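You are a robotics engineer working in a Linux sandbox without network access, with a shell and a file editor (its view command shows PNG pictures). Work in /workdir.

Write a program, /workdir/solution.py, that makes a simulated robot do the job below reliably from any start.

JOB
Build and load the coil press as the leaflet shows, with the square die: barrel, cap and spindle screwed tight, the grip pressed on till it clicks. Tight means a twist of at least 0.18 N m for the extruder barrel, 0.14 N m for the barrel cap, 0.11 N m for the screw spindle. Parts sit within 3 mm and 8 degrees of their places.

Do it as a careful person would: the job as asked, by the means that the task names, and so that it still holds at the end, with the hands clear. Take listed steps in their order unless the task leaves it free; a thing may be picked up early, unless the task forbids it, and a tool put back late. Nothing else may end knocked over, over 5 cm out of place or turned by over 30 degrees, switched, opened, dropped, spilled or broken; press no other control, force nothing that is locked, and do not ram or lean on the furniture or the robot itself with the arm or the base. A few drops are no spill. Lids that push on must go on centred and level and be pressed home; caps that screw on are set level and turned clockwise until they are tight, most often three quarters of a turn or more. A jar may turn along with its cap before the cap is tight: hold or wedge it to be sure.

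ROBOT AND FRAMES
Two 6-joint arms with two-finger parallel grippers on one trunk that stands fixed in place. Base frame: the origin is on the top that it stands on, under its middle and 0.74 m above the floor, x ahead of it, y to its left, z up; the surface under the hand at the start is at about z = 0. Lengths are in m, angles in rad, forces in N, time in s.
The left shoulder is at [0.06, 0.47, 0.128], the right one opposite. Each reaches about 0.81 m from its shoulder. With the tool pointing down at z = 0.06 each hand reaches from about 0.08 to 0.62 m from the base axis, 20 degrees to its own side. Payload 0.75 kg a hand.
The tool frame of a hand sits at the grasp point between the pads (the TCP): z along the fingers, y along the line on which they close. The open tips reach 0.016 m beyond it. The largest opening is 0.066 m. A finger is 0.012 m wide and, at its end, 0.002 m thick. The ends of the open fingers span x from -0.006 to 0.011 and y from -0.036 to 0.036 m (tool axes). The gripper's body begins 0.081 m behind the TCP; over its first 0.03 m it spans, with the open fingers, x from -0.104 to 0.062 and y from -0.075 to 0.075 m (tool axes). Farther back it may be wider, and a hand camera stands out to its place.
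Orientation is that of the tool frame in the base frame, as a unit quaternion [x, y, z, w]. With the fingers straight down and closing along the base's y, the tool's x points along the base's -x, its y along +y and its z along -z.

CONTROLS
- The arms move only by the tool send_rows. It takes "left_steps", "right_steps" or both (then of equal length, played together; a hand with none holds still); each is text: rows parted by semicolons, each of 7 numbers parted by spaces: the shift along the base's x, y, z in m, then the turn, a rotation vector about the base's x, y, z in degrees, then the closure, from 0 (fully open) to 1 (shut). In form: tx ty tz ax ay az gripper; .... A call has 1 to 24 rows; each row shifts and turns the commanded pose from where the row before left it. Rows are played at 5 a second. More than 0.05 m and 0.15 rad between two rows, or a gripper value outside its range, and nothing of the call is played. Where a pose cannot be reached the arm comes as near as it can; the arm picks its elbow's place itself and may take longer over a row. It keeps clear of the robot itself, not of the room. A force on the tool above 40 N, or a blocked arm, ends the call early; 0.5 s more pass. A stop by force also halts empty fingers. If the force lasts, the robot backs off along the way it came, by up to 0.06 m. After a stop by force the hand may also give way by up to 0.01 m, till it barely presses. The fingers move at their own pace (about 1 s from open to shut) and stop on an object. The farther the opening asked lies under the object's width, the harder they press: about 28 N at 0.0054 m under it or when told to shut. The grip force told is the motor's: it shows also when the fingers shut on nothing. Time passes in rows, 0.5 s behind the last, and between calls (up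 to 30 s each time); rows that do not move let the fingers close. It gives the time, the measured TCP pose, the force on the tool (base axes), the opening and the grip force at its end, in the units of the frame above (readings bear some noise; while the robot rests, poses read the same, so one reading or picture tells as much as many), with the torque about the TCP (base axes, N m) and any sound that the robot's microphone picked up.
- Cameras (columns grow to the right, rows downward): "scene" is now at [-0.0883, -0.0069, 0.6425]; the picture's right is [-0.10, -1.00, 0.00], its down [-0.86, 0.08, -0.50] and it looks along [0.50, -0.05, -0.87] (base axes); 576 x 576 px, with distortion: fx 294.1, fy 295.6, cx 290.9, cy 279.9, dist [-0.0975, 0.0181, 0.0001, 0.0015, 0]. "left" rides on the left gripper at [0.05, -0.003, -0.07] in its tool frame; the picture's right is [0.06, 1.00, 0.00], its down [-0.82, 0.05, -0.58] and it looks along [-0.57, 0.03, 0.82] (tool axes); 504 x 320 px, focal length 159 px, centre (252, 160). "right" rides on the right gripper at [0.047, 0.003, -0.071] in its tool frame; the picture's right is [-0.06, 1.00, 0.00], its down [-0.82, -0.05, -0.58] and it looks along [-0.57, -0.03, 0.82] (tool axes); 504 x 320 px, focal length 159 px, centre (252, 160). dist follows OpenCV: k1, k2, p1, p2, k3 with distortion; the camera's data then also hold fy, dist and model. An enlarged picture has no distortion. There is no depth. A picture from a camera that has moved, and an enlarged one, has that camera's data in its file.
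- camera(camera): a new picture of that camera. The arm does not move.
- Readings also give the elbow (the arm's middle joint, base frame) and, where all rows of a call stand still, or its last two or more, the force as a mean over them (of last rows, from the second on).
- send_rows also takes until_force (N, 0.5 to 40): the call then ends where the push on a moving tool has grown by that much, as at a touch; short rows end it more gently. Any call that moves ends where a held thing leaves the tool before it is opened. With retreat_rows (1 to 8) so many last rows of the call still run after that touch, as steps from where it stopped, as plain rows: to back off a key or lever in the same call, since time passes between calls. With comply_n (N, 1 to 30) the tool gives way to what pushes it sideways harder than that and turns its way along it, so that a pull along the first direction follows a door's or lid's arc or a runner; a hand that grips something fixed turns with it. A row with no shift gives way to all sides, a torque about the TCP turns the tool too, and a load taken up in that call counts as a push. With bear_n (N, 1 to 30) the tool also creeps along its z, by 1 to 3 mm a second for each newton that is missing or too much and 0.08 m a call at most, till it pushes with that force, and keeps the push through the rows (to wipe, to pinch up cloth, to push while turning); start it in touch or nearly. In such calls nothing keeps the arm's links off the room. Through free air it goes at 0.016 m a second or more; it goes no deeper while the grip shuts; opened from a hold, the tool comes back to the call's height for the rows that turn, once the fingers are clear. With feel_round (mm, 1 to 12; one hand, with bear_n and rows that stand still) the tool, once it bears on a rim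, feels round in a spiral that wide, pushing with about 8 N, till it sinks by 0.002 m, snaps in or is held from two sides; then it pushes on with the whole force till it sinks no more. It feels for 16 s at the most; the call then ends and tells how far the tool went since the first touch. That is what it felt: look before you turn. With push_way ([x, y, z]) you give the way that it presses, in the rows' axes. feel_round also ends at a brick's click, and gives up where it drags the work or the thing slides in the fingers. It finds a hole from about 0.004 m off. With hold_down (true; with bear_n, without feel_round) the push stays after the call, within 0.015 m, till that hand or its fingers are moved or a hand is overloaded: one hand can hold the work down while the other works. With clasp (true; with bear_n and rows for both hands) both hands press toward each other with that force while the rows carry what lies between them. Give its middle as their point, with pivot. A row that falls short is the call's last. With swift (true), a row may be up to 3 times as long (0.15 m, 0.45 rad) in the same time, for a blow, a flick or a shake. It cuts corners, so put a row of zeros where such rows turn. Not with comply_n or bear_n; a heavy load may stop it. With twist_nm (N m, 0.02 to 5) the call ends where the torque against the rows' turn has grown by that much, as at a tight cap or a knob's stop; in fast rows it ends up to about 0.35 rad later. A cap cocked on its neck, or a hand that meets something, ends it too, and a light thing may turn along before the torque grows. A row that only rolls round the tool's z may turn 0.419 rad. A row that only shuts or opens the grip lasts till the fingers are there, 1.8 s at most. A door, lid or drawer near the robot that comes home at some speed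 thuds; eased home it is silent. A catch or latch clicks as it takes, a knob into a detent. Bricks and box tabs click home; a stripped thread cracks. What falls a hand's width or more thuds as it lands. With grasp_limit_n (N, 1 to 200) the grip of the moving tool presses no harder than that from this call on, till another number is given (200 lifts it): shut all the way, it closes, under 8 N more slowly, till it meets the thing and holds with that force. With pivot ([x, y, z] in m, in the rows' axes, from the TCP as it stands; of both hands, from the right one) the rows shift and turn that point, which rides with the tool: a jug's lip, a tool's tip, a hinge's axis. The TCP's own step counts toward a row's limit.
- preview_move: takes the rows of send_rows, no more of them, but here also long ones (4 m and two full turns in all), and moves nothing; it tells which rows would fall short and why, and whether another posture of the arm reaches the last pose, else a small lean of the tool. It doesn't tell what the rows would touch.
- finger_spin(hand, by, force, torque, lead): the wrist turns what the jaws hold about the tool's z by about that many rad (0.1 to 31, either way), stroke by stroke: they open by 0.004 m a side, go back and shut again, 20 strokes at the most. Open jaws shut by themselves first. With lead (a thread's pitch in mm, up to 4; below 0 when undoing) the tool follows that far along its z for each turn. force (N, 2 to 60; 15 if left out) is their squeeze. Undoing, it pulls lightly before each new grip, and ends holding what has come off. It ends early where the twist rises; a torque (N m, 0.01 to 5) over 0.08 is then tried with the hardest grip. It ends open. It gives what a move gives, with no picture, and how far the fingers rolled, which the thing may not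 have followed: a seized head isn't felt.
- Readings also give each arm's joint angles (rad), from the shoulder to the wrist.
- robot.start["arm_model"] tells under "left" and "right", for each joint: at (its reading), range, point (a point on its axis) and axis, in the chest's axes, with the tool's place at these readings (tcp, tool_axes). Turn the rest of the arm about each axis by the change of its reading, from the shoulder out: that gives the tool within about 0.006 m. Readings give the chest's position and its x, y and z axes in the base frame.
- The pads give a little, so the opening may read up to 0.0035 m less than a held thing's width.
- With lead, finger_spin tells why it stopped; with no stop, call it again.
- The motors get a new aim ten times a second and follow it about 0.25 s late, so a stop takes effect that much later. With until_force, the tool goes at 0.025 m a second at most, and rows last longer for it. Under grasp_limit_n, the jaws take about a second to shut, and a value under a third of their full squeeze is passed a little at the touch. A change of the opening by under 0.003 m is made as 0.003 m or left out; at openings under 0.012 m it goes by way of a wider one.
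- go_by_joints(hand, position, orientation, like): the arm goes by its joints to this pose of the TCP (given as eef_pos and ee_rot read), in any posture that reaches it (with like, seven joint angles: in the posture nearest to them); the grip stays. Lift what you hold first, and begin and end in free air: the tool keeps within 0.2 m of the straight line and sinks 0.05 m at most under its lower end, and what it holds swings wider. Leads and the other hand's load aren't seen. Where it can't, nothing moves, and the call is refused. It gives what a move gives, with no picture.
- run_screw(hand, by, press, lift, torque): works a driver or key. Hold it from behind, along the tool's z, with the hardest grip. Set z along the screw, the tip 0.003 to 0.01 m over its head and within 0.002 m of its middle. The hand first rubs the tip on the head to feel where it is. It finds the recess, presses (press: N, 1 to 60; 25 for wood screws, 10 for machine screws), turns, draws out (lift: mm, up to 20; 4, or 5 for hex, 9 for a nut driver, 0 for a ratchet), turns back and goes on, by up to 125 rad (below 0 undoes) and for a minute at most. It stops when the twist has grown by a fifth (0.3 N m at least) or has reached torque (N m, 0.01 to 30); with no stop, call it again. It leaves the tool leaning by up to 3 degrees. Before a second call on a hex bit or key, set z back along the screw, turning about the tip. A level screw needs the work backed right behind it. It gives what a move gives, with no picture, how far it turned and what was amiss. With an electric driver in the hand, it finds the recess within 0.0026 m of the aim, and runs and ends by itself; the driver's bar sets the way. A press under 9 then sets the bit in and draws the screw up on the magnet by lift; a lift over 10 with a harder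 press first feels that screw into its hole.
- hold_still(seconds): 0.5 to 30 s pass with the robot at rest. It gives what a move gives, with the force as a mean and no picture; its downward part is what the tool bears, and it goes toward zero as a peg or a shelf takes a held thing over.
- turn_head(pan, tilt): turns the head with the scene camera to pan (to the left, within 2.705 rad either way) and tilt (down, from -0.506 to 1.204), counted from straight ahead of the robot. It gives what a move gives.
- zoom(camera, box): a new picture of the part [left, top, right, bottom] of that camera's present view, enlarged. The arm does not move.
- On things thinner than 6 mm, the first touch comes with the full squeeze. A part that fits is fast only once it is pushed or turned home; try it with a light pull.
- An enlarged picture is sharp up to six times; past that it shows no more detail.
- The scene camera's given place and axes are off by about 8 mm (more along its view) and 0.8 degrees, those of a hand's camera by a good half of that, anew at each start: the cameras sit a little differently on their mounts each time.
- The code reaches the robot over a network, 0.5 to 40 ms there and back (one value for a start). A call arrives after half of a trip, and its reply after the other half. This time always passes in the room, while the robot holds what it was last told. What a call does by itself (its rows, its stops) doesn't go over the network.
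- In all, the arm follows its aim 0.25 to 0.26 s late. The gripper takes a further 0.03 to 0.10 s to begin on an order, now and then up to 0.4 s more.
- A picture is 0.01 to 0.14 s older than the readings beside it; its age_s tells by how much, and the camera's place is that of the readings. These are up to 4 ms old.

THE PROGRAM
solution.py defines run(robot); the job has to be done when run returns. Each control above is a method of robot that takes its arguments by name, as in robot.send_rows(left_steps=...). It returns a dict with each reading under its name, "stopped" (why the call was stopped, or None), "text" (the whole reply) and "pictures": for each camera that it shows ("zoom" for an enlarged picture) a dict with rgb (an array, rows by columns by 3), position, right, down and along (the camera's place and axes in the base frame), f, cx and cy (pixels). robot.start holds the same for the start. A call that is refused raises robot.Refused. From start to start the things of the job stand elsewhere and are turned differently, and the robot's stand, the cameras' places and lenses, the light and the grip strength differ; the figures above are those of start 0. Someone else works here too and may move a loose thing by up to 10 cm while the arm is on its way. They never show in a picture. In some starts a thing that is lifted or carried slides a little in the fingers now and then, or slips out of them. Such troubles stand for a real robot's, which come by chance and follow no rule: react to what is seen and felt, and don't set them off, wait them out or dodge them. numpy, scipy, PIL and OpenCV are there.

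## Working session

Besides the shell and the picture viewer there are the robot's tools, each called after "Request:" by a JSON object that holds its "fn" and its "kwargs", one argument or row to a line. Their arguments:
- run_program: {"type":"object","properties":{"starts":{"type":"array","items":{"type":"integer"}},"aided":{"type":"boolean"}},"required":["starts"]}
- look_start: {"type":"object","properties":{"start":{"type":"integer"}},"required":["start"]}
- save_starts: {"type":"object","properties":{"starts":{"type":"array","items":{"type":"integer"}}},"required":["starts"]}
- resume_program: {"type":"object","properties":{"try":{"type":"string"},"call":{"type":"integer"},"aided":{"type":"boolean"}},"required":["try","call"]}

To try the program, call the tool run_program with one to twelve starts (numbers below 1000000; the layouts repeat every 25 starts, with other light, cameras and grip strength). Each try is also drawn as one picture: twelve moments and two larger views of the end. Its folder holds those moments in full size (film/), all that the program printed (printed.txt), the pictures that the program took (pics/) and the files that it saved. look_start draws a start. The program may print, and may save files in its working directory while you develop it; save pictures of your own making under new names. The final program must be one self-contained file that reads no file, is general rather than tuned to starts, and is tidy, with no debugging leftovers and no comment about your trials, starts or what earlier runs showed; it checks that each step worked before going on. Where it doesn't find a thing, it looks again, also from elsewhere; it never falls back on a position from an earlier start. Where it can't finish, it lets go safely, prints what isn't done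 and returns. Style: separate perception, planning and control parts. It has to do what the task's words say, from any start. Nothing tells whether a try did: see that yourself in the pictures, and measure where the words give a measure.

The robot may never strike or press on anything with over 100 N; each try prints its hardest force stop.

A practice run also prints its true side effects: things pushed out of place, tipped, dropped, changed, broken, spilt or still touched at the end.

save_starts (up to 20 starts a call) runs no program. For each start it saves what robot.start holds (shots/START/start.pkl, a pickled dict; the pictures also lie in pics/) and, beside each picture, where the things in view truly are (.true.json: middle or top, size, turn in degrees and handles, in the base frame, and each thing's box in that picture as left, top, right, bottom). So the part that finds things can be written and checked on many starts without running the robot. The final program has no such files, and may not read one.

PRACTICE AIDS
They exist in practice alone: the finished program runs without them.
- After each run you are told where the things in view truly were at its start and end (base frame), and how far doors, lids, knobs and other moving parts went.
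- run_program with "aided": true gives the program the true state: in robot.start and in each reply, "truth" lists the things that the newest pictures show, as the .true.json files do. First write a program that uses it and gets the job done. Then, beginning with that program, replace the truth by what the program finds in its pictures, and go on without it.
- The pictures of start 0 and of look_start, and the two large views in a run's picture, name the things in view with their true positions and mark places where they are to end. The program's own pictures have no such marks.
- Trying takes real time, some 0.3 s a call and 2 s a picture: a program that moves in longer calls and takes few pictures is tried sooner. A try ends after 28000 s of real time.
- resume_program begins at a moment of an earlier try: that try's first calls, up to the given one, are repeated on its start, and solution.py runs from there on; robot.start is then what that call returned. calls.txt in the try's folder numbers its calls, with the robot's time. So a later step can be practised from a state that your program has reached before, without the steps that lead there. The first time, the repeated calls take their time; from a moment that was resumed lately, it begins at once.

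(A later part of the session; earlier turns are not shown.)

```bash
cd /workdir && cat src/p5_job.py
```

```text
# ======================================================================================
# Handling
# ======================================================================================

AREA = (-0.045, -0.6), (0.78, 0.6)   # the part of the table that the arms work on


def in_area(point):
    return bool((point[:2] > AREA[0]).all() and (point[:2] < AREA[1]).all())


def leaning(pose, by, about, count=4):
    """The pose, and the pose tipped to several sides about a point."""
    return [pose] + [pose.turned(rot(by * heading(a)), about) for a in around(count)]


def matched(part, pose, seen):
    """A pose of a round part, moved onto a sighting of it without turning it about its axis."""
    seen = max(ends(part, seen), key=lambda end: end.axis @ pose.axis)
    axis = Z if seen.axis[2] > 0.994 else seen.axis
    middle = part.middle(pose)
    pose = pose.turned(turn_onto(pose.axis, axis), middle).shifted(part.middle(seen) - middle)
    if part is DIE:
        pose = pose @ Pose(rot_z(wrap((pose.inv @ seen).yaw, np.pi / 2)))
    return pose


def distinct(chain, tools, count):
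    """The first few of some tool poses that differ clearly from each other."""
    chosen = []
    for tool in tools:
        if len(chosen) < count and all(
                joint_span(chain.inverse(tool), chain.inverse(other)) > 0.5 for other in chosen):
            chosen.append(tool)
    return chosen


class Workshop:
    """Finds, takes and lays down things with either arm, and keeps track of them."""

    def __init__(self, robot):
        self.link = Link(robot)
        self.world = World()
        self.world.places[MAST] = Pose()
        self.arms = [Arm(self.link, "left"), Arm(self.link, "right")]
        self.scene = None
        self.cloths = None
        self.refuted = []       # parts, each with a point where a hand looked for it in vain
        self.last_seen = {}

    def planner(self, arm):
        return Planner(self.world, arm)

    def by_nearness(self, point):
        return sorted(self.arms, key=lambda arm: norm(arm.chain.shoulder - point))

    @property
    def builder(self):
        """The arm that reaches the press best."""
        return self.by_nearness(self.world.places[STAND].p)[0]

    def travel(self, arm, tool):
        if stopped := arm.travel(self.planner(arm).route(arm.chain.inverse(tool))):
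            raise Trouble(stopped)

    def park(self, arm):
        if not arm.parked:
            side = np.sign(arm.chain.shoulder[1])
            self.travel(arm, arm.chain.facing(arm.chain.shoulder + [0.24, 0.12 * side, 0.15]))
            arm.parked = True

    def go(self, arm, tool):
        """Bring the tool to a pose through free air, with the other arm out of the way."""
        self.park(self.arms[arm is self.arms[0]])
        arm.parked = False
        self.travel(arm, tool)

    def set_up(self, pan):
        """Find everything with the head turned so, and tie both arms to what it sees."""
        self.link("turn_head", pan=pan, tilt=1.05)
        self.scene = View(self.link("camera", camera="scene")["pictures"]["scene"])
        self.find_furniture()
        self.survey()
        for arm in self.by_nearness(self.world.places[STAND].p)[::-1]:
            self.calibrate(arm)

    def photograph(self):
        """Enlarged views of the whole table from the head, with the arms aside."""
        for arm in self.arms:
            self.park(arm)
        xs, ys = (np.linspace(a, b, 2 + int((b - a) / 0.44)) for a, b in zip(*AREA))
        tiles = [np.array([(x, y, 0) for x in xs[i:i + 2] for y in ys[j:j + 2]])
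                 for i in range(len(xs) - 1) for j in range(len(ys) - 1)]
        return [take_view(self.link, "scene", self.scene, tile, 0.012) for tile in tiles]

    def find_furniture(self):
        """Find the leaflet and the board, and correct the scene camera's pose by the board."""
        views = self.photograph()
        coarse, fine = overhead(views, *AREA, 0.003), overhead(views, *AREA)
        leaflet = find_leaflet(coarse)
        for table, face in product((coarse, fine), leaflet_faces(leaflet) if leaflet else ()):
            table.hide(face, 3)
        board = find_board(coarse, fine, [*np.mean(AREA, axis=0), 0])
        if board.score < 0.25:
            raise Trouble("the board is not in sight")
        level = Pose().turned(turn_onto(board.pose.axis, Z), self.scene.pose.p)
        level = level.shifted(-level(board.pose.p)[2] * Z)
        for view in [self.scene, *views]:
            view.pose = level @ view.pose
        self.world.places[BOARD] = level @ board.pose
        if leaflet:
            self.world.places[LEAFLET] = find_leaflet(overhead(views, *AREA, 0.003))

    def survey(self):
        """Find the press, the cloths and all loose parts from the head."""
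        world, table = self.world, overhead(self.photograph(), *AREA)
        self.hide_furniture(table)
        stand = find_stand(table, world.press(), world.floor)
        if stand.edges > 0.35 and norm(stand.pose.p - world.places.get(STAND, Pose()).p) > 0.015:
            world.move_press(Pose(rot_z(stand.pose.yaw), [*stand.pose.p[:2], BOARD.height]))
        if STAND not in world.places:
            raise Trouble("the stand is not in sight")
        for part in [STAND, *world.built]:
            table.hide_body(part.shape, world.places[part])
        cloths, corner = find_cloths(table), table.on_level((0, 0), 0)
        world.places.pop(self.cloths, None)
        self.cloths = Part("cloths", None, Heap(cloths[::4, ::4], 4 * table.pixel_size(corner)))
        world.places[self.cloths] = Pose(rot_z(np.pi), corner)
        table.hide_mask(cloths | find_floor(table))
        loose = [part for part in ORDER + BYSTANDERS if part not in world.built]
        for part, pose in find_parts(table, loose, world.floor, self.refuted).items():
            known = world.places.get(part)
            if not known or norm(part.middle(pose) - part.middle(known)) > 0.015:
                world.places[part] = pose

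    def hide_leaflet(self, view):
        if LEAFLET in self.world.places:
            for face in leaflet_faces(self.world.places[LEAFLET]):
                view.hide(face, 6)

    def hide_furniture(self, view):
        self.hide_leaflet(view)
        view.hide([0.056 * heading(a) + back * X for a in around(12) for back in (0, -0.15)])
        for arm in self.arms:
            view.hide([arm.chain.shoulder * [1, 1, 0] + radius * heading(a) + z * Z
                       for a in around(12) for z, radius in ((0, 0.12), (0.2, 0.07))])

    def search(self, part):
        """Look for a lost part: from the head, and then from the hands near where it last was."""
        world = self.world
        self.survey()
        if part in world.places and sum(other is part for other, _ in self.refuted) < 2:
            return
        last = self.last_seen.get(part, world.places[STAND].p)
        points = [np.array([x, y, 0]) for x in np.arange(0.03, 0.75, 0.17)
                  for y in np.arange(-0.425, 0.43, 0.17)]
        for point in sorted(points, key=lambda point: norm(point - last))[:12]:
            arm = self.by_nearness(point)[0]
            for tool in self.planner(arm).viewpoints(point, (0.2, 0.26))[:1]:
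                self.go(arm, tool)
                view = arm.look(point + 0.11 * np.array([X, -X, Y, -Y]))
                self.hide_leaflet(view)
                for other, pose in world.places.items():
                    if other is not part and other in [STAND, *ORDER, *BYSTANDERS]:
                        view.hide_body(other.shape, pose, 1)
                for seen in sorted(scan(view, part, world.floor), key=lambda seen: -seen.score):
                    if seen.sure and in_area(part.middle(seen.pose)):
                        world.places[part] = seen.pose
                        return
        if part not in world.places:
            raise Trouble(f"the {part.name} is nowhere to be seen")

    def sight(self, arm, part, guesses, radius, shape=None, doubt=FREE):
        """Look for a part, or another shape in its frame, near some guessed poses."""
        colour = None if shape else part.colour
        shape = shape or part.shape
        outline = shape.hull[:32 * len(shape.tubes)]
        view = arm.look(np.vstack([guess(outline) for guess in guesses]), radius + 0.005,
                        arm.part is not part)
        return locate(view, shape, colour, guesses, radius, doubt)

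    def calibrate(self, arm):
        """Find the arm's joint zero errors by the stand, or else by another upright part."""
        for part in (STAND, CAP, RING, DIE, PISTON):
            pose = self.world.places.get(part)
            if pose and pose.axis[2] > 0.99:
                choices = self.planner(arm).viewpoints(pose.at(part.height), (0.08, 0.13, 0.2))
                if len(choices) >= 20 and self.calibrate_by(arm, part, choices):
                    return
        raise Trouble(f"the {arm.hand} hand's views do not agree with each other")

    def calibrate_by(self, arm, part, choices):
        """Look at a landmark from very different postures; returns whether the views agree."""
        R, top = rot_z(self.world.places[part].yaw), Pose(p=0.9 * part.height * Z)
        place = surveyed = self.world.places[part](top.p)
        taken, sightings, misfit = [], [], np.inf
        while len(taken) < 12 and len(sightings) < 7:
            tool = choices[0] if not taken else max(choices, key=lambda tool: min(
                joint_span(arm.chain.inverse(tool), q) for q in taken) - arm.chain.strain(tool)
                - 5 * norm(tool.p - place))
            choices.remove(tool)
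            taken.append(arm.chain.inverse(tool))
            self.go(arm, tool)
            doubt = (0.07, 0.035, 0.02)[min(len(sightings), 2)]
            seen = self.sight(arm, part, leaning(Pose(R, place - top.p), 1.5 * doubt, place), doubt)
            if seen.edges > 0.55 and seen.colour > 0.3:
                sightings.append((arm.q - arm.offsets, arm.pose.inv @ seen.pose @ top))
                arm.offsets, place, misfit = fit_offsets(arm.chain, sightings, surveyed)
        agree = len(sightings) >= 4 and misfit < 2 and norm(surveyed - place) < 0.04
        if agree:
            arm.rebase(surveyed - place)
        else:
            arm.offsets = np.zeros(6)
        return agree

    def find(self, arm, part):
        """Look at a loose part and its neighbours from close by, from elsewhere if need be."""
        places = self.world.places
        middle = part.middle(places[part])
        self.last_seen.setdefault(part, middle)
        arm.open()
        for tool in distinct(arm.chain, self.planner(arm).viewpoints(middle), 2):
            self.go(arm, tool)
            seen = self.sight(arm, part, attitudes(part, middle), 0.03)
            if seen.sure and in_area(part.middle(seen.pose)):
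                pose = max(ends(part, seen.pose), key=lambda end: end.axis[2])
                places[part] = self.world.rested(part, matched(part, pose, pose), arm.eye, 0.002)
                self.last_seen[part] = part.middle(places[part])
                for other in self.world.neighbours(part):
                    seen = self.sight(arm, other, [places[other]], 0.012)
                    if seen.sure:
                        places[other] = seen.pose
                return
        del places[part]
        self.refuted.append((part, middle))
        raise Trouble(f"the {part.name} is not where it was seen")

    def pick(self, arm, part, carry):
        arm.open(approach_width(part))
        self.go(arm, (carry.source @ carry.grasp).shifted(HOVER * Z))
        seen = self.sight(arm, part, [carry.source], 0.01, part.shape)
        source = self.world.rested(part, matched(part, carry.source, seen.pose), arm.eye, 0.006)
        if not seen.sure or angle_between(source.axis, carry.source.axis) > 0.3:
            del self.world.places[part]
            raise Trouble(f"the {part.name} does not lie as it was seen")
        tool = source @ carry.grasp
        arm.line(tool.shifted(0.003 * Z))
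        arm.settle(tool, aside=0.0015, height=0.001 if part is RING else 0.0015, tilt=0.03)
        arm.shut(part.squeeze)
        if not -0.004 < arm.opening - part.width < max(0.1 * part.width, 0.002):
            self.let_go(arm, part)
            raise Trouble(f"the fingers missed the {part.name}")
        arm.part, arm.held = part, arm.pose.inv @ source
        del self.world.places[part]
        self.refuted = [pair for pair in self.refuted if pair[0] is not part]
        if part in RAILS:
            self.world.places.setdefault(RAILS[part], Pose(self.world.places[BOARD].R, source.at(-0.008)))
        arm.line(tool.shifted(HOVER * Z))
        self.check_load(arm)

    def check_load(self, arm):
        """Measure how the part sits in the fingers now: it may have slid or slipped out."""
        part, pose = arm.part, arm.load
        self.last_seen[part] = pose.p
        if arm.opening < part.width - 0.0045 and part is not SPINDLE or arm.opening < 0.002:
            arm.open()
            raise Trouble(f"the {part.name} slipped out of the fingers")
        seen = self.sight(arm, part, [pose], 0.004, part.shape)
        if seen.edges < (0.5 if part is SPINDLE else 0.6):
            pivoted = [pose.turned(rot(angle * arm.pose.R[:, 1]), arm.pose(PINCH))
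                       for angle in np.arange(-0.75, 0.76, 0.15)]
            other = self.sight(arm, part, pivoted, 0.015, part.shape)
            seen = other if other.score > seen.score + 0.06 else seen
        if seen.edges > 0.45:
            arm.held = arm.pose.inv @ seen.pose @ Pose(rot_z(
                0 if part is DIE else (seen.pose.inv @ pose).yaw))

    def let_go(self, arm, part):
        """Open the fingers and draw the hand up, clear of the part."""
        arm.open(min(part.width + 0.014, FULL_OPENING))
        arm.line(arm.pose.shifted(0.035 * Z - 0.01 * arm.pose.axis))

    def lay_down(self, arm, carry):
        part, tool = arm.part, carry.target @ carry.grasp
        self.go(arm, tool.shifted(HOVER * Z))
        self.check_load(arm)
        if self.planner(arm).has_room(part, (level := arm.carrying(carry.target, tool)).shifted(0.004 * Z)):
            tool = level
        above = (tool @ arm.held)(part.shape.hull)[:, 2].min() - self.world.floor(carry.target.p)
        arm.line(tool.shifted((0.006 - above) * Z))
        arm.line(tool.shifted((-0.002 - above) * Z), 0.002)
        self.world.places[part] = arm.load
        self.let_go(arm, part)

    def put_aside(self, arm):
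        """Lay what an arm holds on the board: ready for a new grasp, or else just as it is held."""
        carry = ferrying(self.world, arm.part, arm, self.builder)
        if carry.cost == np.inf:
            carry = self.planner(arm).unloading()
        self.lay_down(arm, carry)

    def take(self, part):
        """Take a loose part in a grasp that brings it to the press, or lay it where that can be done."""
        source = self.world.places[part]
        costs = {arm: self.planner(arm).delivery(part, source).cost for arm in self.arms}
        for arm in sorted(self.by_nearness(source.p), key=lambda arm: min(costs[arm], 2.6)):
            if not self.planner(arm).viewpoints(part.middle(source)):
                continue
            self.find(arm, part)
            direct = self.planner(arm).delivery(part, self.world.places[part])
            if direct.cost < 3:
                return self.pick(arm, part, direct)
            carry = ferrying(self.world, part, arm, self.builder)
            if direct.cost < carry.cost:
                return self.pick(arm, part, direct)
            if carry.cost < np.inf:
                self.pick(arm, part, carry)
                return self.lay_down(arm, carry)
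        self.cloths.shape.give += 0.008
        if self.cloths.shape.give > 0.025:
            self.refuted.append((part, part.middle(self.world.places.pop(part))))
        raise Trouble(f"no hand can take the {part.name} as it lies")

    def fetch(self, part):
        """Returns the arm that then holds the part, ready for the press."""
        for _ in range(4):
            for arm in self.arms:
                if arm.part is part:
                    return arm
            if part not in self.world.places:
                self.search(part)
            self.take(part)
        raise Trouble(f"no grasp of the {part.name} reaches the press")
```

```bash
cd /workdir && cat src/p6_build.py
```

```text
# ======================================================================================
# The job
# ======================================================================================

TRIMS = np.array([(0, 0), (2, 0), (-2, 0), (0, 1.3), (0, -1.3)]) / 1000    # ahead and aside


class Job:
    """Builds the press on its stand, one part after the other."""

    def __init__(self, shop):
        self.shop, self.world = shop, shop.world
        self.surveyor = None    # the arm that measured the press last

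    @property
    def stand(self):
        return self.world.places[STAND]

    def build(self):
        for part in ORDER:
            self.install(part)
            self.world.built.append(part)
            self.world.move_press(self.stand)
            print(f"The {part.name} is in place.")

    def install(self, part):
        """Bring a part to its seat, taking up the work again wherever a trouble has left it."""
        on_press = False
        for _ in range(10):
            try:
                pose = None
                if not on_press:
                    pose = self.deliver(self.shop.fetch(part), part)
                    on_press = True
                if self.complete(part, pose):
                    return
                on_press = False
            except Trouble as trouble:
                print(f"Trouble: {trouble}.")
                on_press = on_press or self.recover(part)
        raise Trouble(f"the {part.name} could not be built in")

    def recover(self, part):
        """After a trouble on the way; returns whether the part may have come down on the press."""
        for arm in self.shop.arms:
            try:
                if arm.part:
                    self.shop.check_load(arm)
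            except Trouble as trouble:
                print(f"Trouble: {trouble}.")
        lost = part not in self.world.places and not any(arm.part for arm in self.shop.arms)
        return lost and norm((self.shop.last_seen.get(part, Z) - self.stand.p)[:2]) < 0.04

    def measure_press(self, arm, level, radius):
        """Correct the press's place at a level over its foot; returns whether it was seen."""
        seen = self.shop.sight(arm, STAND, [self.stand], radius, self.world.press(), STANDING)
        if seen.edges > 0.45:
            self.world.move_press(Pose(self.stand.R, seen.pose.at(level) - level * Z))
            self.surveyor = arm
        return seen.edges > 0.45

    def find_press(self, arm, tool, level):
        """Measure the press afresh from near a tool pose, past what the hand holds."""
        vantages = self.shop.planner(arm).vantages(tool, self.world.press(), self.stand,
                                                   self.stand.at(level - 0.012)[2])
        for radius, vantage in zip((0.012, 0.03), vantages[::3]):
            self.shop.go(arm, vantage)
            if self.measure_press(arm, level, radius):
                return
        self.shop.put_aside(arm)
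        self.shop.survey()
        raise Trouble("the press was not where it had stood")

    def inspect(self, arm, part, guesses, radius, doubt=CLOSE):
        """A sighting of a part on the press, its pose given in the stand's frame."""
        height = self.stand.inv(guesses[0].p)[2]
        below = [(other.shape, other.seat - height) for other in [STAND, *self.world.built]]
        seen = self.shop.sight(arm, part, guesses, radius, stacked([(part.shape, 0)], below), doubt)
        pose = max(ends(part, seen.pose), key=lambda end: end.axis[2])
        return replace(seen, pose=self.stand.inv @ pose)

    def line_up(self, arm, part):
        """Hold the part just over the press; returns the tool pose at which it enters."""
        planner = self.shop.planner(arm)
        way = arm.held.inv
        cost, target = planner.setting(part, way, planner.entries(part, way), first_turn(part))
        if cost == np.inf:
            self.shop.put_aside(arm)
            raise Trouble(f"the {part.name} sat awry in the fingers")
        self.find_press(arm, target @ way, part.entry)
        target = Pose(target.R, self.stand.at(part.entry))
        self.shop.go(arm, (target @ way).shifted(0.02 * Z))
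        self.shop.check_load(arm)
        return arm.carrying(target, target @ way)

    def hook_on(self, arm, level, trim):
        """Hang the ring's far side over the boss, draw it taut, then lower the held side."""
        foot = level(arm.held.p)
        ahead = unit((level(PINCH) - foot) * [1, 1, 0])
        aside = np.cross(Z, ahead)

        def ring(tip, pull, rise):
            return level.turned(rot(tip * aside), foot).shifted(
                (pull + trim[1]) * ahead + 0.6 * trim[0] * aside + rise * Z)

        arm.line(ring(RING.tip, -0.0045, 0.012), 0.006)
        arm.settle(ring(RING.tip, -0.0045, 0.009), arm.held.p, 0.0008, 0.003, 0.03, tries=6)
        arm.line(ring(RING.tip, -0.0045, 0), 0.002, force=0 * Z)
        arm.line(ring(RING.tip, 0.007, 0), 0.002, force=0 * Z)
        arm.line(ring(RING.tip / 2, 0.004, -0.002), 0.003, force=0 * Z)
        arm.line(ring(RING.tip / 5, 0.0025, -RING.sink), 0.003, force=-1.5 * Z)

    def lead_in(self, arm, part, level, trim):
        """Dip the part's low edge in, slide it on until that touches, then set it level."""
        foot, ahead = level(arm.held.p), heading(bearing(level))
        if arm.chain.strain(level.turned(rot(part.tip * np.cross(Z, ahead)), foot)) == np.inf:
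            ahead = -ahead
        aside = np.cross(Z, ahead)
        shift, slide = trim[0] * ahead + trim[1] * aside, 0.0025 * abs(np.sign(part.tip)) * ahead
        tilted = level.turned(rot(part.tip * aside), foot).shifted(shift)
        over, push = tilted.shifted(0.01 * Z - slide), -2.5 * Z
        arm.line(over, 0.006)
        arm.settle(over, arm.held.p, 0.0008, 0.003, 0.03, tries=6)
        arm.line(tilted.shifted(-slide), 0.002, force=push)
        arm.line(tilted.shifted(-0.001 * Z + slide), 0.001, force=push)
        level = level.shifted(shift + 0.4 * slide)
        if part in CHARGE:      # the rim may have tipped it in the fingers
            self.shop.check_load(arm)
            reached = [*(arm.load.p - 0.4 * slide)[:2], foot[2]]
            upright = arm.carrying(Pose(p=reached), level)
            level = upright if arm.chain.strain(upright) < np.inf else level
        down = level.shifted(-part.sink * Z)
        arm.line(down, 0.003, force=push / 2)
        if part.thread:
            arm.swing(down.shifted(-0.4 * slide), self.stand.p, -first_turn(part), force=push / 2)

    def deliver(self, arm, part):
        """Bring the held part into the press and let go; returns its pose in the stand's frame."""
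        for trim in TRIMS:
            if part is RING:
                self.hook_on(arm, self.line_up(arm, part), trim)
            else:
                self.lead_in(arm, part, self.line_up(arm, part), trim)
            seen = self.inspect(arm, part, [arm.load], 0.004, FREE)
            pose = seen.pose if seen.edges > 0.45 else self.stand.inv @ arm.load
            if is_hooked(pose) if part is RING else has_entered(part, pose):
                if part is GRIP and not any(arm.bear_down(force) for force in (20, 24, 28)):
                    break
                self.world.places[part] = self.stand @ pose
                self.shop.let_go(arm, part)
                return pose
            print(f"The {part.name} stayed on the rim.")
            if part.thread:
                arm.swing(arm.pose, self.stand.p, first_turn(part), force=Z)
            arm.line(arm.pose.shifted(0.025 * Z), 0.005)
            self.shop.check_load(arm)
        arm.line(arm.pose.shifted(0.03 * Z), 0.005)
        self.shop.put_aside(arm)
        raise Trouble(f"the {part.name} would not go in")

    def complete(self, part, pose):
        """Tighten and check a part that was left on the press; false if it has to be taken anew."""
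        arm = self.shop.builder
        arm.open()
        if not (pose and part.thread and arm is self.surveyor):
            pose = self.examine(arm, part)
        if pose and part.thread and has_entered(part, pose):
            pose = self.screw(arm, part, pose.p[2])
        if pose and is_seated(part, pose):
            return True
        print(f"The {part.name} is not in its seat.")
        self.world.places.pop(part, None)
        if pose:
            self.world.places[part] = self.stand @ pose
        return False

    def examine(self, arm, part):
        """The pose of a part in or on the press in the stand's frame, or None if it is not there."""
        planner, top = self.shop.planner(arm), self.stand.at(part.entry)
        if part in CHARGE:
            tools = planner.overviews(top)
        else:
            tools = planner.viewpoints(self.stand.at(part.seat + part.height / 2), (0.06, 0.1))
        heights = np.arange(part.seat, part.entry, 0.004) if part.thread or part is RING else [part.seat]
        for tool in distinct(arm.chain, tools, 2):
            self.shop.go(arm, tool)
            if arm is not self.surveyor:
                self.measure_press(arm, part.entry, 0.012)
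            within = self.inspect(arm, part, [Pose(self.stand.R, self.stand.at(height))
                                              for height in heights], 0.003)
            if within.score > 0.55:
                return within.pose
            upon = self.inspect(arm, part, attitudes(part, self.stand.at(part.entry + part.height / 3)), 0.015, FREE)
            seen = max(within, upon, key=lambda seen: seen.score)
            if seen.sure or seen is within and seen.score > 0.45:
                return seen.pose
        return None

    def screw(self, arm, part, height):
        """Turn a part down stroke by stroke until it is tight; returns its pose on the stand."""
        thread, squeeze, drags = part.thread, part.thread.squeeze, []
        self.world.places[part] = Pose(p=self.stand.at(height))
        lean, first, angle = self.shop.planner(arm).stroke(part, self.world.places[part])
        way, lead = grasp(part, first, lean), thread.pitch * angle / (2 * np.pi)
        self.shop.go(arm, way.shifted(self.stand.at(height + part.height - part.hold + 0.02)))
        arm.line(way.shifted(self.stand.at(height)))
        pose, idle = self.gauge(arm, part, height), 0
        while idle < 3 and len(drags) < 50:
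            height = pose.p[2]
            count = int(np.clip((height - part.seat) / lead, 2, 4))
            for done in range(count):
                start = way.shifted(self.stand.at(max(height - done * lead, part.seat)))
                drags.append(self.stroke(arm, part, start, angle, squeeze, 1.5 + 2 * idle))
            pose = self.gauge(arm, part, max(height - count * lead, part.seat))
            twist = max(drags[-3:]) - np.median(drags[:5])
            stalled = height - pose.p[2] < 0.3 * count * lead
            if is_seated(part, pose) and (twist > 1.25 * thread.tight or idle) and stalled:
                print(f"The {part.name} stopped turning under a twist of {twist:.2f} N m.")
                break
            squeeze *= 1.15 if stalled else 1
            idle = idle + 1 if stalled else 0
        else:
            print(f"The {part.name} sticks in its thread and is turned out again.")
            for height in np.arange(pose.p[2], part.entry - 0.005 + thread.pitch, lead):
                start = grasp(part, first - angle, lean).shifted(
                    self.stand.at(min(height, part.entry - 0.005)))
                self.stroke(arm, part, start, -angle, squeeze, 0)
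            pose = self.gauge(arm, part, part.entry - 0.005)
        self.shop.let_go(arm, part)
        return pose

    def stroke(self, arm, part, start, angle, squeeze, push):
        """Grip, turn clockwise, open and swing back; returns the torque against the turn."""
        def turned(share):
            return start.turned(rot_z(-share * angle), axis).shifted(-share * lead * Z)

        axis, lead, torques = self.stand.p, part.thread.pitch * angle / (2 * np.pi), []
        arm.settle(start, aside=0.002, height=0.0025, tilt=0.05, tries=3)
        arm.shut(squeeze)
        for done, share in ((0, 0.6), (0.6, 0.4)):
            arm.swing(turned(done), axis, -share * angle, share * lead, force=-push * Z)
            torques.append(arm.read("moment")[2])
        arm.open(min(part.width + 0.014, FULL_OPENING))
        arm.swing(turned(1), axis, angle)
        return float(np.mean(torques))

    def gauge(self, arm, part, height):
        """Measure a screwed part between the open fingers, and keep the press's place up to date."""
        seen = self.inspect(arm, part, [Pose(p=self.stand.at(height + more))
                                        for more in (0, 0.002, -0.002)], 0.004)
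        if seen.edges < 0.4:
            self.shop.let_go(arm, part)
            raise Trouble(f"the {part.name} is out of sight")
        drift = 0.6 * seen.pose.at(part.hold) * [1, 1, 0]
        self.world.move_press(self.stand @ Pose(p=drift))
        self.world.places[part] = Pose(p=self.stand.at(seen.pose.p[2]))
        return seen.pose.shifted(-drift)


def has_entered(part, pose):
    """Whether a part's whole foot, posed in the stand's frame, is past the rim that takes it."""
    radius = 0.005 if part in (SPINDLE, GRIP) else part.shape.bounds[1][0]
    highest = pose.p[2] + 0.5 * radius * np.sin(angle_between(pose.axis, Z))
    if part is DIE and norm(pose.p[:2]) < 0.001:    # centred, it drops in once it is let go
        highest -= 0.0015
    depth = 0.006 if part in CHARGE else 0.0005 if part is DIE else 0.0015
    return highest < part.entry - depth and norm(pose.p[:2]) < 0.008


def is_hooked(pose):
    """Whether the held ring, posed in the stand's frame, hangs round the boss with its far side."""
    lowest = pose.p[2] - 0.023 * np.sin(angle_between(pose.axis, Z))
    return lowest < RING.entry - 0.001 and norm(pose.p[:2]) < 0.003


def is_seated(part, pose):
    """Whether a pose in the stand's frame is the part's place; the barrel pushes the ring home."""
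    if part is RING:
        return pose.p[2] + 0.022 * np.sin(angle_between(pose.axis, Z)) < part.entry - 0.0015
    if part in (RED_PLUG, WHITE_PLUG):
        return pose.p[2] < part.entry - part.height
    square = part is not DIE or abs(wrap(pose.yaw, np.pi / 2)) < np.radians(5)
    return (square and abs(pose.p[2] - part.seat) < (0.0017 if part is DIE else 0.0035)
            and norm(pose.p[:2]) < 0.005 and angle_between(pose.axis, Z) < np.radians(6))


def retreat(shop):
    """Put down whatever is still held and take both hands out of the way."""
    for step, arm in product((shop.put_aside, shop.park), shop.arms):
        try:
            if arm.part or step == shop.park:
                step(arm)
        except Trouble as trouble:
            print(f"Trouble: {trouble}.")


def run(robot):
    shop = Workshop(robot)
    try:
        for pan in (0, 0.15, -0.15):
            try:
                shop.set_up(pan)
                break
            except Trouble as trouble:
                print(f"Trouble: {trouble}.")
        else:
            raise Trouble("the work place could not be made out")
        Job(shop).build()
        print("The coil press is built and loaded.")
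    except Trouble as trouble:
        missing = ", ".join(part.name for part in ORDER if part not in shop.world.built)
        print(f"Stopped: {trouble}. Not built in: {missing}.")
    retreat(shop)
```

```bash
cd /workdir && cat src/p3_planning.py
```

```text
# ======================================================================================
# Planning
# ======================================================================================

JOINTS = [0, 1, 3, 4, 5, 6]     # the readings list a third joint that these arms lack
DETOUR = 6                      # the cost of having to lay a part down once more
HOVER = 0.04                    # height from which the hand comes down on a thing


class Chain:
    """Kinematics of one arm: waist, shoulder, elbow and a spherical wrist."""

    def __init__(self, start, hand):
        model = start["arm_model"][hand]
        points = np.array(model["point"]) + start["chest position"]
        at = np.array(model["at"])[JOINTS]
        self.limits = np.array(model["range"])[JOINTS]
        self.sense = np.sign(model["axis"][0][2])
        self.shoulder = points[1]
        upper = points[3] - points[1]
        self.upper, self.fore = norm(upper), norm(points[5] - points[3])
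        self.hand = norm(np.add(model["tcp"], start["chest position"]) - points[5])
        self.crook = np.arctan2(upper @ heading(self.sense * at[0]), upper[2]) - at[1]

    def links(self, q):
        """The elbow's place, the wrist's place and the tool's pose."""
        waist = rot_z(self.sense * q[0])
        elbow = self.shoulder + waist @ rot_y(q[1] + self.crook)[:, 2] * self.upper
        forearm = waist @ rot_y(q[1] + q[2])
        wrist = elbow + forearm[:, 2] * self.fore
        R = forearm @ rot_z(self.sense * q[3]) @ rot_y(q[4]) @ rot_z(self.sense * q[5])
        return elbow, wrist, Pose(R, wrist + R[:, 2] * self.hand)

    def forward(self, q):
        return self.links(q)[2]

    def jacobian(self, q, point):
        """How a point of the tool frame shifts, and the tool turns, with each joint."""
        tool = self.forward(q)
        moved = [self.forward(q + nudge) for nudge in 1e-5 * np.eye(6)]
        return np.array([np.r_[pose(point) - tool(point), rotvec(pose.R @ tool.R.T)]
                         for pose in moved]).T / 1e-5

    def stretch(self, pose):
        """How much of its full length the arm needs for a pose."""
        return norm(pose.at(-self.hand) - self.shoulder) / (self.upper + self.fore)

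    def inverse(self, pose):
        """Joint angles for a pose, or as near to it as the arm stretches."""
        wrist = pose.at(-self.hand) - self.shoulder
        azimuth, out, span = np.arctan2(wrist[1], wrist[0]), norm(wrist[:2]), norm(wrist)
        cosine = (self.upper ** 2 + span ** 2 - self.fore ** 2) / (2 * self.upper * span)
        upper = np.arctan2(out, wrist[2]) - np.arccos(np.clip(cosine, -1, 1))
        fore = np.arctan2(out - self.upper * np.sin(upper), wrist[2] - self.upper * np.cos(upper))
        rest = (rot_z(azimuth) @ rot_y(fore)).T @ pose.R
        return np.array([self.sense * azimuth, upper - self.crook, fore - upper + self.crook,
                         self.sense * np.arctan2(rest[1, 2], rest[0, 2]),
                         np.arccos(np.clip(rest[2, 2], -1, 1)),
                         self.sense * np.arctan2(rest[2, 1], -rest[2, 0])])

    def strain(self, pose):
        """How awkward a pose is: 0 is easy, infinity is out of range or singular."""
        q, stretch = self.inverse(pose), self.stretch(pose)
        room = np.minimum(q - self.limits[:, 0], self.limits[:, 1] - q).min()
        if not 0.3 < stretch < 0.975 or room < 0.17 or q[4] < 0.2:
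            return np.inf
        return (12 * max(stretch - 0.87, 0) + 1.5 * max(0.6 - q[4], 0) + max(0.5 - room, 0)
                + 0.1 * abs(q[3]) + 0.05 * abs(q[5]))

    def facing(self, point, lean=0.0, roll=0.0, swing=0.0):
        """A tool pose: pointing down, leant outward (or swung aside from that), rolled."""
        out = point - self.shoulder
        R = rot_z(np.arctan2(out[1], out[0]) + swing) @ rot_y(np.pi - lean) @ rot_z(roll)
        return Pose(R, point)


def hand_spheres(opening, load=()):
    """The gripper, and the points of what it holds, as rows of x, y, z, radius."""
    body = [(x, y, z) for x in np.linspace(-0.104, 0.062, 8) for y in np.linspace(-0.075, 0.075, 7)
            for z in (-0.081, -0.111) if x > -0.06 or abs(y) < 0.04]
    fingers = np.hstack([finger_points(opening, 1), finger_points(opening, -1)]).reshape(-1, 3)
    points = np.vstack([fingers, np.reshape(load, (-1, 3))])
    bulges = [(0.05, 0, -0.07, 0.017), (-0.075, 0, -0.125, 0.035), (0, 0, -0.135, 0.05),
              (0, 0, -0.17, 0.045)]
    return np.vstack([np.column_stack([points, np.zeros(len(points))]),
                      np.column_stack([body, np.full(len(body), 0.003)]), bulges])


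def arm_spheres(chain, q, hand):
    elbow, wrist, tool = chain.links(q)
    return np.vstack([np.column_stack([tool(hand[:, :3]), hand[:, 3]]),
                      np.linspace([*wrist, 0.045], [*elbow, 0.068], 9),
                      np.linspace([*elbow, 0.068], [*chain.shoulder, 0.068], 7)[1:-2]])


class World:
    """Where everything stands, as far as it is known."""

    def __init__(self):
        self.places = {}        # pose of each loose or built-in part, and of the fixtures
        self.built = []

    def press(self):
        """The shape of the press's top parts as built so far, in the stand's frame."""
        layers = [STAND, *self.built]
        drawn = [part for part in layers if part is STAND or part.thread][-2:]
        return stacked([(part.shape, part.seat) for part in drawn],
                       [(part.shape, part.seat) for part in layers if part not in drawn])

    def floor(self, points, margin=0.0):
        """The height of the table or the board under points, the board widened by a margin."""
        local = np.abs(self.places[BOARD].inv(points))
        return BOARD.height * (local < BOARD.shape.bounds[1] + margin)[..., :2].all(-1)

    def rested(self, part, pose, eye, leeway):
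        """A sighted pose, moved along the line of sight until it rests on the floor, within a leeway."""
        if (np.abs(self.places[STAND].inv(part.middle(pose))[:2]) < STAND.shape.bounds[1][:2]).all():
            return pose
        points, sight = pose(part.shape.hull), part.middle(pose) - eye
        sunk = (self.floor(points, -0.006) - points[:, 2]).max()
        raised = (points[:, 2] - self.floor(points, 0.006)).min()
        lift = max(sunk - 0.001, 0) - max(raised - leeway - 0.009 * (part in RAILS), 0)
        return pose.shifted(lift * sight / min(sight[2], -0.5 * norm(sight)))

    def neighbours(self, part):
        """The small things so near a loose part that they may be in the fingers' way."""
        outline = self.places[part](part.shape.hull)
        return [other for other, pose in self.places.items()
                if other in ORDER + BYSTANDERS and other not in [part, *self.built]
                and other.shape.distance(pose.inv(outline)).min() < 0.03]

    def move_press(self, stand):
        self.places[STAND] = stand
        self.places.update({part: stand.shifted(part.seat * Z) for part in self.built})

    def clearance(self, spheres, ignore=(), table=True):
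        """The least gap, up to 0.1, between the spheres and any thing not ignored."""
        points, radii = spheres[:, :3], spheres[:, 3]
        gap = min(float((points[:, 2] - radii).min()), 0.1) if table else 0.1
        for thing, pose in self.places.items():
            if thing not in ignore:
                local = pose.inv(points)
                low, high = thing.shape.bounds
                near = np.maximum(low - local, local - high).max(1) - radii < gap
                if near.any():
                    gap = min(gap, float((thing.shape.distance(local[near]) - radii[near]).min()))
        return gap


def joint_span(a, b):
    return float((np.abs(b - a) * [2.2, 2.2, 1.6, 1, 1, 0.8]).max())


def grasp(part, azimuth, lean, side=1):
    """A tool pose in a part's frame, leaning from its axis; the ring is taken by its wall."""
    height = part.hold + 0.005 * abs(np.sin(lean)) + 0.004 * np.cos(lean)
    wall = side * 0.02515 * Y * (part is RING)
    return Pose(rot_z(azimuth) @ rot_y(np.pi - lean), height * Z) @ Pose(p=wall - PINCH)


def grasps(part, pose):
    """Ways to take a part from above: its pose, with x turned downhill, and a grasp of that."""
    leans = np.radians([-90, -78, -65, -50, -35, -20, 0, 15, 24, 32, 40, 48, 56, 64, 77, 90])
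    for end in ends(part, pose):
        if end.axis[2] < 0.9:
            end = end @ Pose(rot_z(np.arctan2(-end.R[2, 1], -end.R[2, 0])))
        azimuths = around(24 if end.axis[2] > 0.75 else 72)
        for azimuth, lean, side in product(azimuths, leans, (1, -1)[:1 + (part is RING)]):
            way = grasp(part, azimuth, lean, side)
            tool = end @ way
            if tool.axis[2] < -0.55 and abs(tool.R[2, 1]) < 0.5:
                yield end, way


def bearing(tool):
    """The azimuth that a tool faces, square to the line on which its fingers close."""
    return float(np.arctan2(-tool.R[0, 1], tool.R[1, 1]))


def approach_width(part):
    return min(part.width + 0.016, FULL_OPENING)


@dataclass
class Carry:
    """A way to bring a part from one pose to another in one grasp."""
    cost: float
    source: Pose
    grasp: Pose
    target: Pose


class Planner:
    """Finds postures, routes and grasps for one arm that keep clear of the world."""

    def __init__(self, world, arm):
        self.world, self.arm, self.chain = world, arm, arm.chain
        self.hand = arm.spheres()
        self.settings = {}

    def gap(self, q, hand=None, ignore=()):
        spheres = arm_spheres(self.chain, q, self.hand if hand is None else hand)
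        return self.world.clearance(spheres, ignore)

    def route(self, goal):
        """Joint postures that lead to the goal posture, raising the arm where need be."""
        start = self.arm.q
        ends = [(q, min(self.gap(q), 0.025) - 0.003) for q in (start, goal)]

        def clear(a, b, margin):
            return all(self.gap(q) >= min(margin, *(gap + 0.06 * joint_span(q, end)
                                                    for end, gap in ends))
                       for q in np.linspace(a, b, 2 + int(joint_span(a, b) / 0.05)))

        def raised(q, by):
            return np.clip(q + by * np.array([0, -1, 0.2, 0, 0.5, 0]), *self.chain.limits.T)

        lifts = sorted(product((0, 0.12, 0.25, 0.45, 0.7), repeat=2), key=sum)
        detours = [[raised(start, a), raised(goal, b)] for a, b in lifts]
        chance = np.random.default_rng(0)
        for a, b in lifts[3:] * 3:
            via = raised((start + goal) / 2, 0.4) + chance.normal(0, 0.3, 6) * [1, 1, 1, 0, 0, 0]
            detours.append([raised(start, a), via, raised(goal, b)])
        for margin, detour in product((0.025, 0.012, 0.004), detours):
            corners = [start, *detour, goal]
            if all(clear(a, b, margin) for a, b in zip(corners, corners[1:])):
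                return corners[1:]
        raise Trouble(f"the {self.arm.hand} arm has no free way")

    def viewpoints(self, point, distances=(0.085, 0.13, 0.2)):
        """Tool poses from which the hand's camera sees a point well, the easiest first."""
        found = []
        for distance, lean, roll, swing in product(distances, (0, 0.3, 0.6, 0.9),
                                                   np.arange(-3, 4) * 0.85, (0, -0.7, 0.7)):
            tool = self.chain.facing(point, lean, roll, swing) @ Pose(p=(-0.015, 0, -distance))
            askew = angle_between(point - tool(self.arm.mount.p), -Z)
            cost = self.chain.strain(tool) + 0.6 * max(askew - 0.4, 0) + 0.2 * lean + 3 * distance
            if ((lean or not swing) and cost < np.inf and askew < 1.05
                    and self.gap(self.chain.inverse(tool)) > 0.03):
                found.append((cost, tool))
        return [tool for _, tool in sorted(found, key=lambda entry: entry[0])]

    def overviews(self, point):
        """Tool poses from which the hand's camera looks nearly straight down on a point."""
        found, inward = [], unit((self.chain.shoulder - point) * [1, 1, 0])
        for slant, lean, roll, swing in product((0.1, 0.2, 0.3), (0, 0.3, 0.6, 0.9, 1.1),
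                                                np.arange(-6, 7) * 0.45, (0, -0.6, 0.6)):
            R = self.chain.facing(point, lean, roll, swing).R
            tool = Pose(R, point + 0.1 * (Z + slant * inward) - R @ self.arm.mount.p)
            view = self.arm.outlook(tool)
            off_centre = np.abs(2 * view.project(point) / view.size - 1).max()
            cost = self.chain.strain(tool) + 3 * slant + 0.5 * off_centre
            if cost < np.inf and off_centre < 0.7 and self.gap(self.chain.inverse(tool)) > 0.015:
                if self.arm.mask(view, tool).shows(view.project([point]))[0]:
                    found.append((cost, tool))
        return [tool for _, tool in sorted(found, key=lambda entry: entry[0])]

    def vantages(self, tool, shape, pose, level):
        """Poses near a tool pose that show a shape past the load, above all from a level up."""
        aside, found = tool.R[:, 1], []
        for side, back, up in product((0, 0.035, -0.035, 0.065, -0.065), (0, 0.03, 0.06, -0.03),
                                      (0.02, 0.045, 0.07)):
            near = tool.shifted(side * aside - back * np.cross(aside, Z) + up * Z)
            if self.chain.strain(near) < np.inf and self.gap(self.chain.inverse(near)) > 0.008:
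                view = self.arm.mask(self.arm.outlook(near), near)
                points, pixels, _ = edges_in_picture(view, shape, pose, 3)
                shown = view.shows(pixels)
                steep = unit(view.pose.p - [*pose.p[:2], level])[2]
                worth = shown.mean() + np.mean([0, *shown[points[:, 2] > level]]) + min(steep, 0.55)
                found.append((5 * norm(near.p - tool.p) - worth, near))
        return [near for _, near in sorted(found, key=lambda entry: entry[0])]

    def has_room(self, part, tool):
        """Whether the hand can come straight down to a part at this tool pose, and shut."""
        margin = min(part.hold / 2, 0.002)
        hand = np.vstack([hand_spheres(approach_width(part)), hand_spheres(part.width)[:16]])
        return all(self.chain.strain(tool.shifted(up * Z)) < np.inf
                   and self.gap(self.chain.inverse(tool.shifted(up * Z)), hand, [part]) > margin
                   for up in (0, 0.02, HOVER))

    def setting(self, part, way, targets, turn=0.0):
        """The cost and pose of the easiest target for a part in this grasp, to be turned there."""
        def cost(target):
            tool = target @ way
            key = (turn, *np.round(np.r_[200 * tool.p, 20 * tool.R[:, :2].ravel()]))
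            if key not in self.settings:
                tools = [tool.turned(rot_z(-angle), target.p) for angle in {0, turn / 2, turn}]
                strain = max(map(self.chain.strain, tools))
                fits = strain < np.inf and all(self.has_room(part, pose.shifted(0.004 * Z))
                                               for pose in tools)
                self.settings[key] = strain + 0.3 * angle_between(tool.axis, -Z) if fits else np.inf
            return self.settings[key]

        return min(((cost(target), target) for target in targets), key=lambda pair: pair[0],
                   default=(np.inf, None))

    def carry(self, part, source, targets, turn=0.0):
        """The easiest way to take a part to one of the targets(grasp); its cost may be infinite."""
        picks = []
        for end, way in grasps(part, source):
            tool = end @ way
            picks.append((self.chain.strain(tool) + 1.5 * abs(tool.R[2, 1])
                          + 0.4 * angle_between(tool.axis, -Z) + 0.5 * max(way.R[2, 0], 0),
                          end, way))
        best = Carry(np.inf, source, None, None)
        outline = source(part.shape.hull)
        lift = np.clip((self.world.floor(outline) - outline[:, 2]).max(), 0, 0.003) * Z
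        for cost, end, way in sorted(picks, key=lambda pick: pick[0]):
            if cost + 0.2 >= best.cost:
                break
            setting, target = self.setting(part, way, targets(way), turn)
            if cost + 1.5 * setting < best.cost and self.has_room(part, (end @ way).shifted(lift)):
                best = Carry(cost + 1.5 * setting, end, way, target)
        return best

    def upright(self, point, way):
        """Upright poses at a point that turn a grasp of the part to various bearings."""
        ahead = bearing(self.chain.facing(point))
        return [Pose(rot_z(ahead + swing - bearing(way)), point)
                for swing in np.radians([0, 18, -18, 34, -34, 50, -50, 70, -70, 150, -150])]

    def entries(self, part, way):
        """The poses in which a part in this grasp can begin to enter the press."""
        stand = self.world.places[STAND]
        if part is DIE:
            return [Pose(rot_z(yaw), stand.at(part.entry)) for yaw in around(4, stand.yaw)]
        return self.upright(stand.at(part.entry), way)

    def delivery(self, part, source):
        """The easiest way to take a part straight to the press, with the camera above its rim."""
        def targets(way):
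            return self.entries(part, way) if way.axis[2] < -0.42 else []

        return self.carry(part, source, targets, first_turn(part))

    def unloading(self):
        """A way to set the load down on any free spot, held as it is, whatever its attitude."""
        part, held = self.arm.part, self.arm.held
        for lean, spot in product((0.6, 0.3, 0.9, 0), free_spots(self.world, part, [self.arm])):
            load = self.chain.facing(spot, lean) @ held
            load = load.shifted(spot - [*part.middle(load)[:2], load(part.shape.hull)[:, 2].min()])
            if self.has_room(part, (load @ held.inv).shifted(0.004 * Z)):
                return Carry(0, None, held.inv, load)
        raise Trouble(f"there is no room to put down the {part.name}")

    def stroke(self, part, pose):
        """Lean, first bearing and angle of a long and easy stroke for screwing a part."""
        ahead, found = bearing(self.chain.facing(pose.p)), []
        for lean, half, swing in product(np.radians([15, 24, 32, 40, 48, 56]),
                                         (0.75, 0.6, 0.45, 0.3), (0, 0.3, -0.3)):
            tools = [Pose(p=pose.p) @ grasp(part, ahead + swing + k * half, lean)
                     for k in (1, 0.5, 0, -0.5, -1)]
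            cost = max(map(self.chain.strain, tools)) - 1.5 * half + 0.2 * lean
            found.append((cost, tools, (lean, ahead + swing + half, 2 * half)))
        for cost, tools, stroke in sorted(found, key=lambda entry: entry[0]):
            if cost < np.inf and all(self.has_room(part, tool) for tool in tools):
                return stroke
        raise Trouble(f"the hand has no room to turn the {part.name}")


def first_turn(part):
    """How far a part is turned in the grasp that brought it, so that its thread takes."""
    return 1.0 if part.thread else 0.0


def free_spots(world, part, arms):
    """Places of the board with room for a part, the one that the arms reach best first."""
    board, found = world.places[BOARD], []
    radius = max(part.shape.bounds[1][0], part.height / 2)
    for x, y in product(np.arange(-0.3, 0.301, 0.02), np.arange(-0.11, 0.111, 0.02)):
        spot = board([x, y, BOARD.height])
        room = world.clearance(np.array([[*spot + 0.02 * Z, 0]]), [part, BOARD], False) - radius
        if room > 0.012 and abs(y) + radius < 0.135:
            reach = max(norm(spot - arm.chain.shoulder) for arm in arms)
            found.append((reach - 1.5 * min(room, 0.045), spot))
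    spots = []
    for _, spot in sorted(found, key=lambda entry: entry[0]):
        if all(norm(spot - other) > 0.035 for other in spots):
            spots.append(spot)
    return spots[:10]


def ferrying(world, part, arm, builder):
    """The easiest way for an arm to lay a part where the builder can take it to the press."""
    mover, taker = Planner(world, arm), Planner(world, builder)
    spots = free_spots(world, part, [arm, builder])
    level = Pose(rot_y(np.pi / 2), (-part.height / 2, 0, part.shape.bounds[1][0]))
    choices = [[Pose(p=spot)] for spot in spots if part.stands]
    choices += [[Pose(rot_z(yaw), spot) @ level for yaw in around(12)]
                for spot in spots if part.lies]
    best = Carry(np.inf, None, None, None)
    for count, rests in enumerate(choices):
        if best.cost < 2.2 + 0.4 * count:
            break
        for rest in rests:
            def targets(way):
                return mover.upright(rest.p, way) if rest.axis[2] > 0.9 else [rest]

            if arm.part:
                cost, target = mover.setting(part, arm.held.inv, targets(arm.held.inv))
                carry = Carry(1.5 * cost, None, arm.held.inv, target)
            else:
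                carry = mover.carry(part, world.places[part], targets)
            if carry.cost + 0.5 < best.cost:
                carry.cost += min(taker.delivery(part, rest).cost, DETOUR)
                best = min(best, carry, key=lambda c: c.cost)
    return best
```

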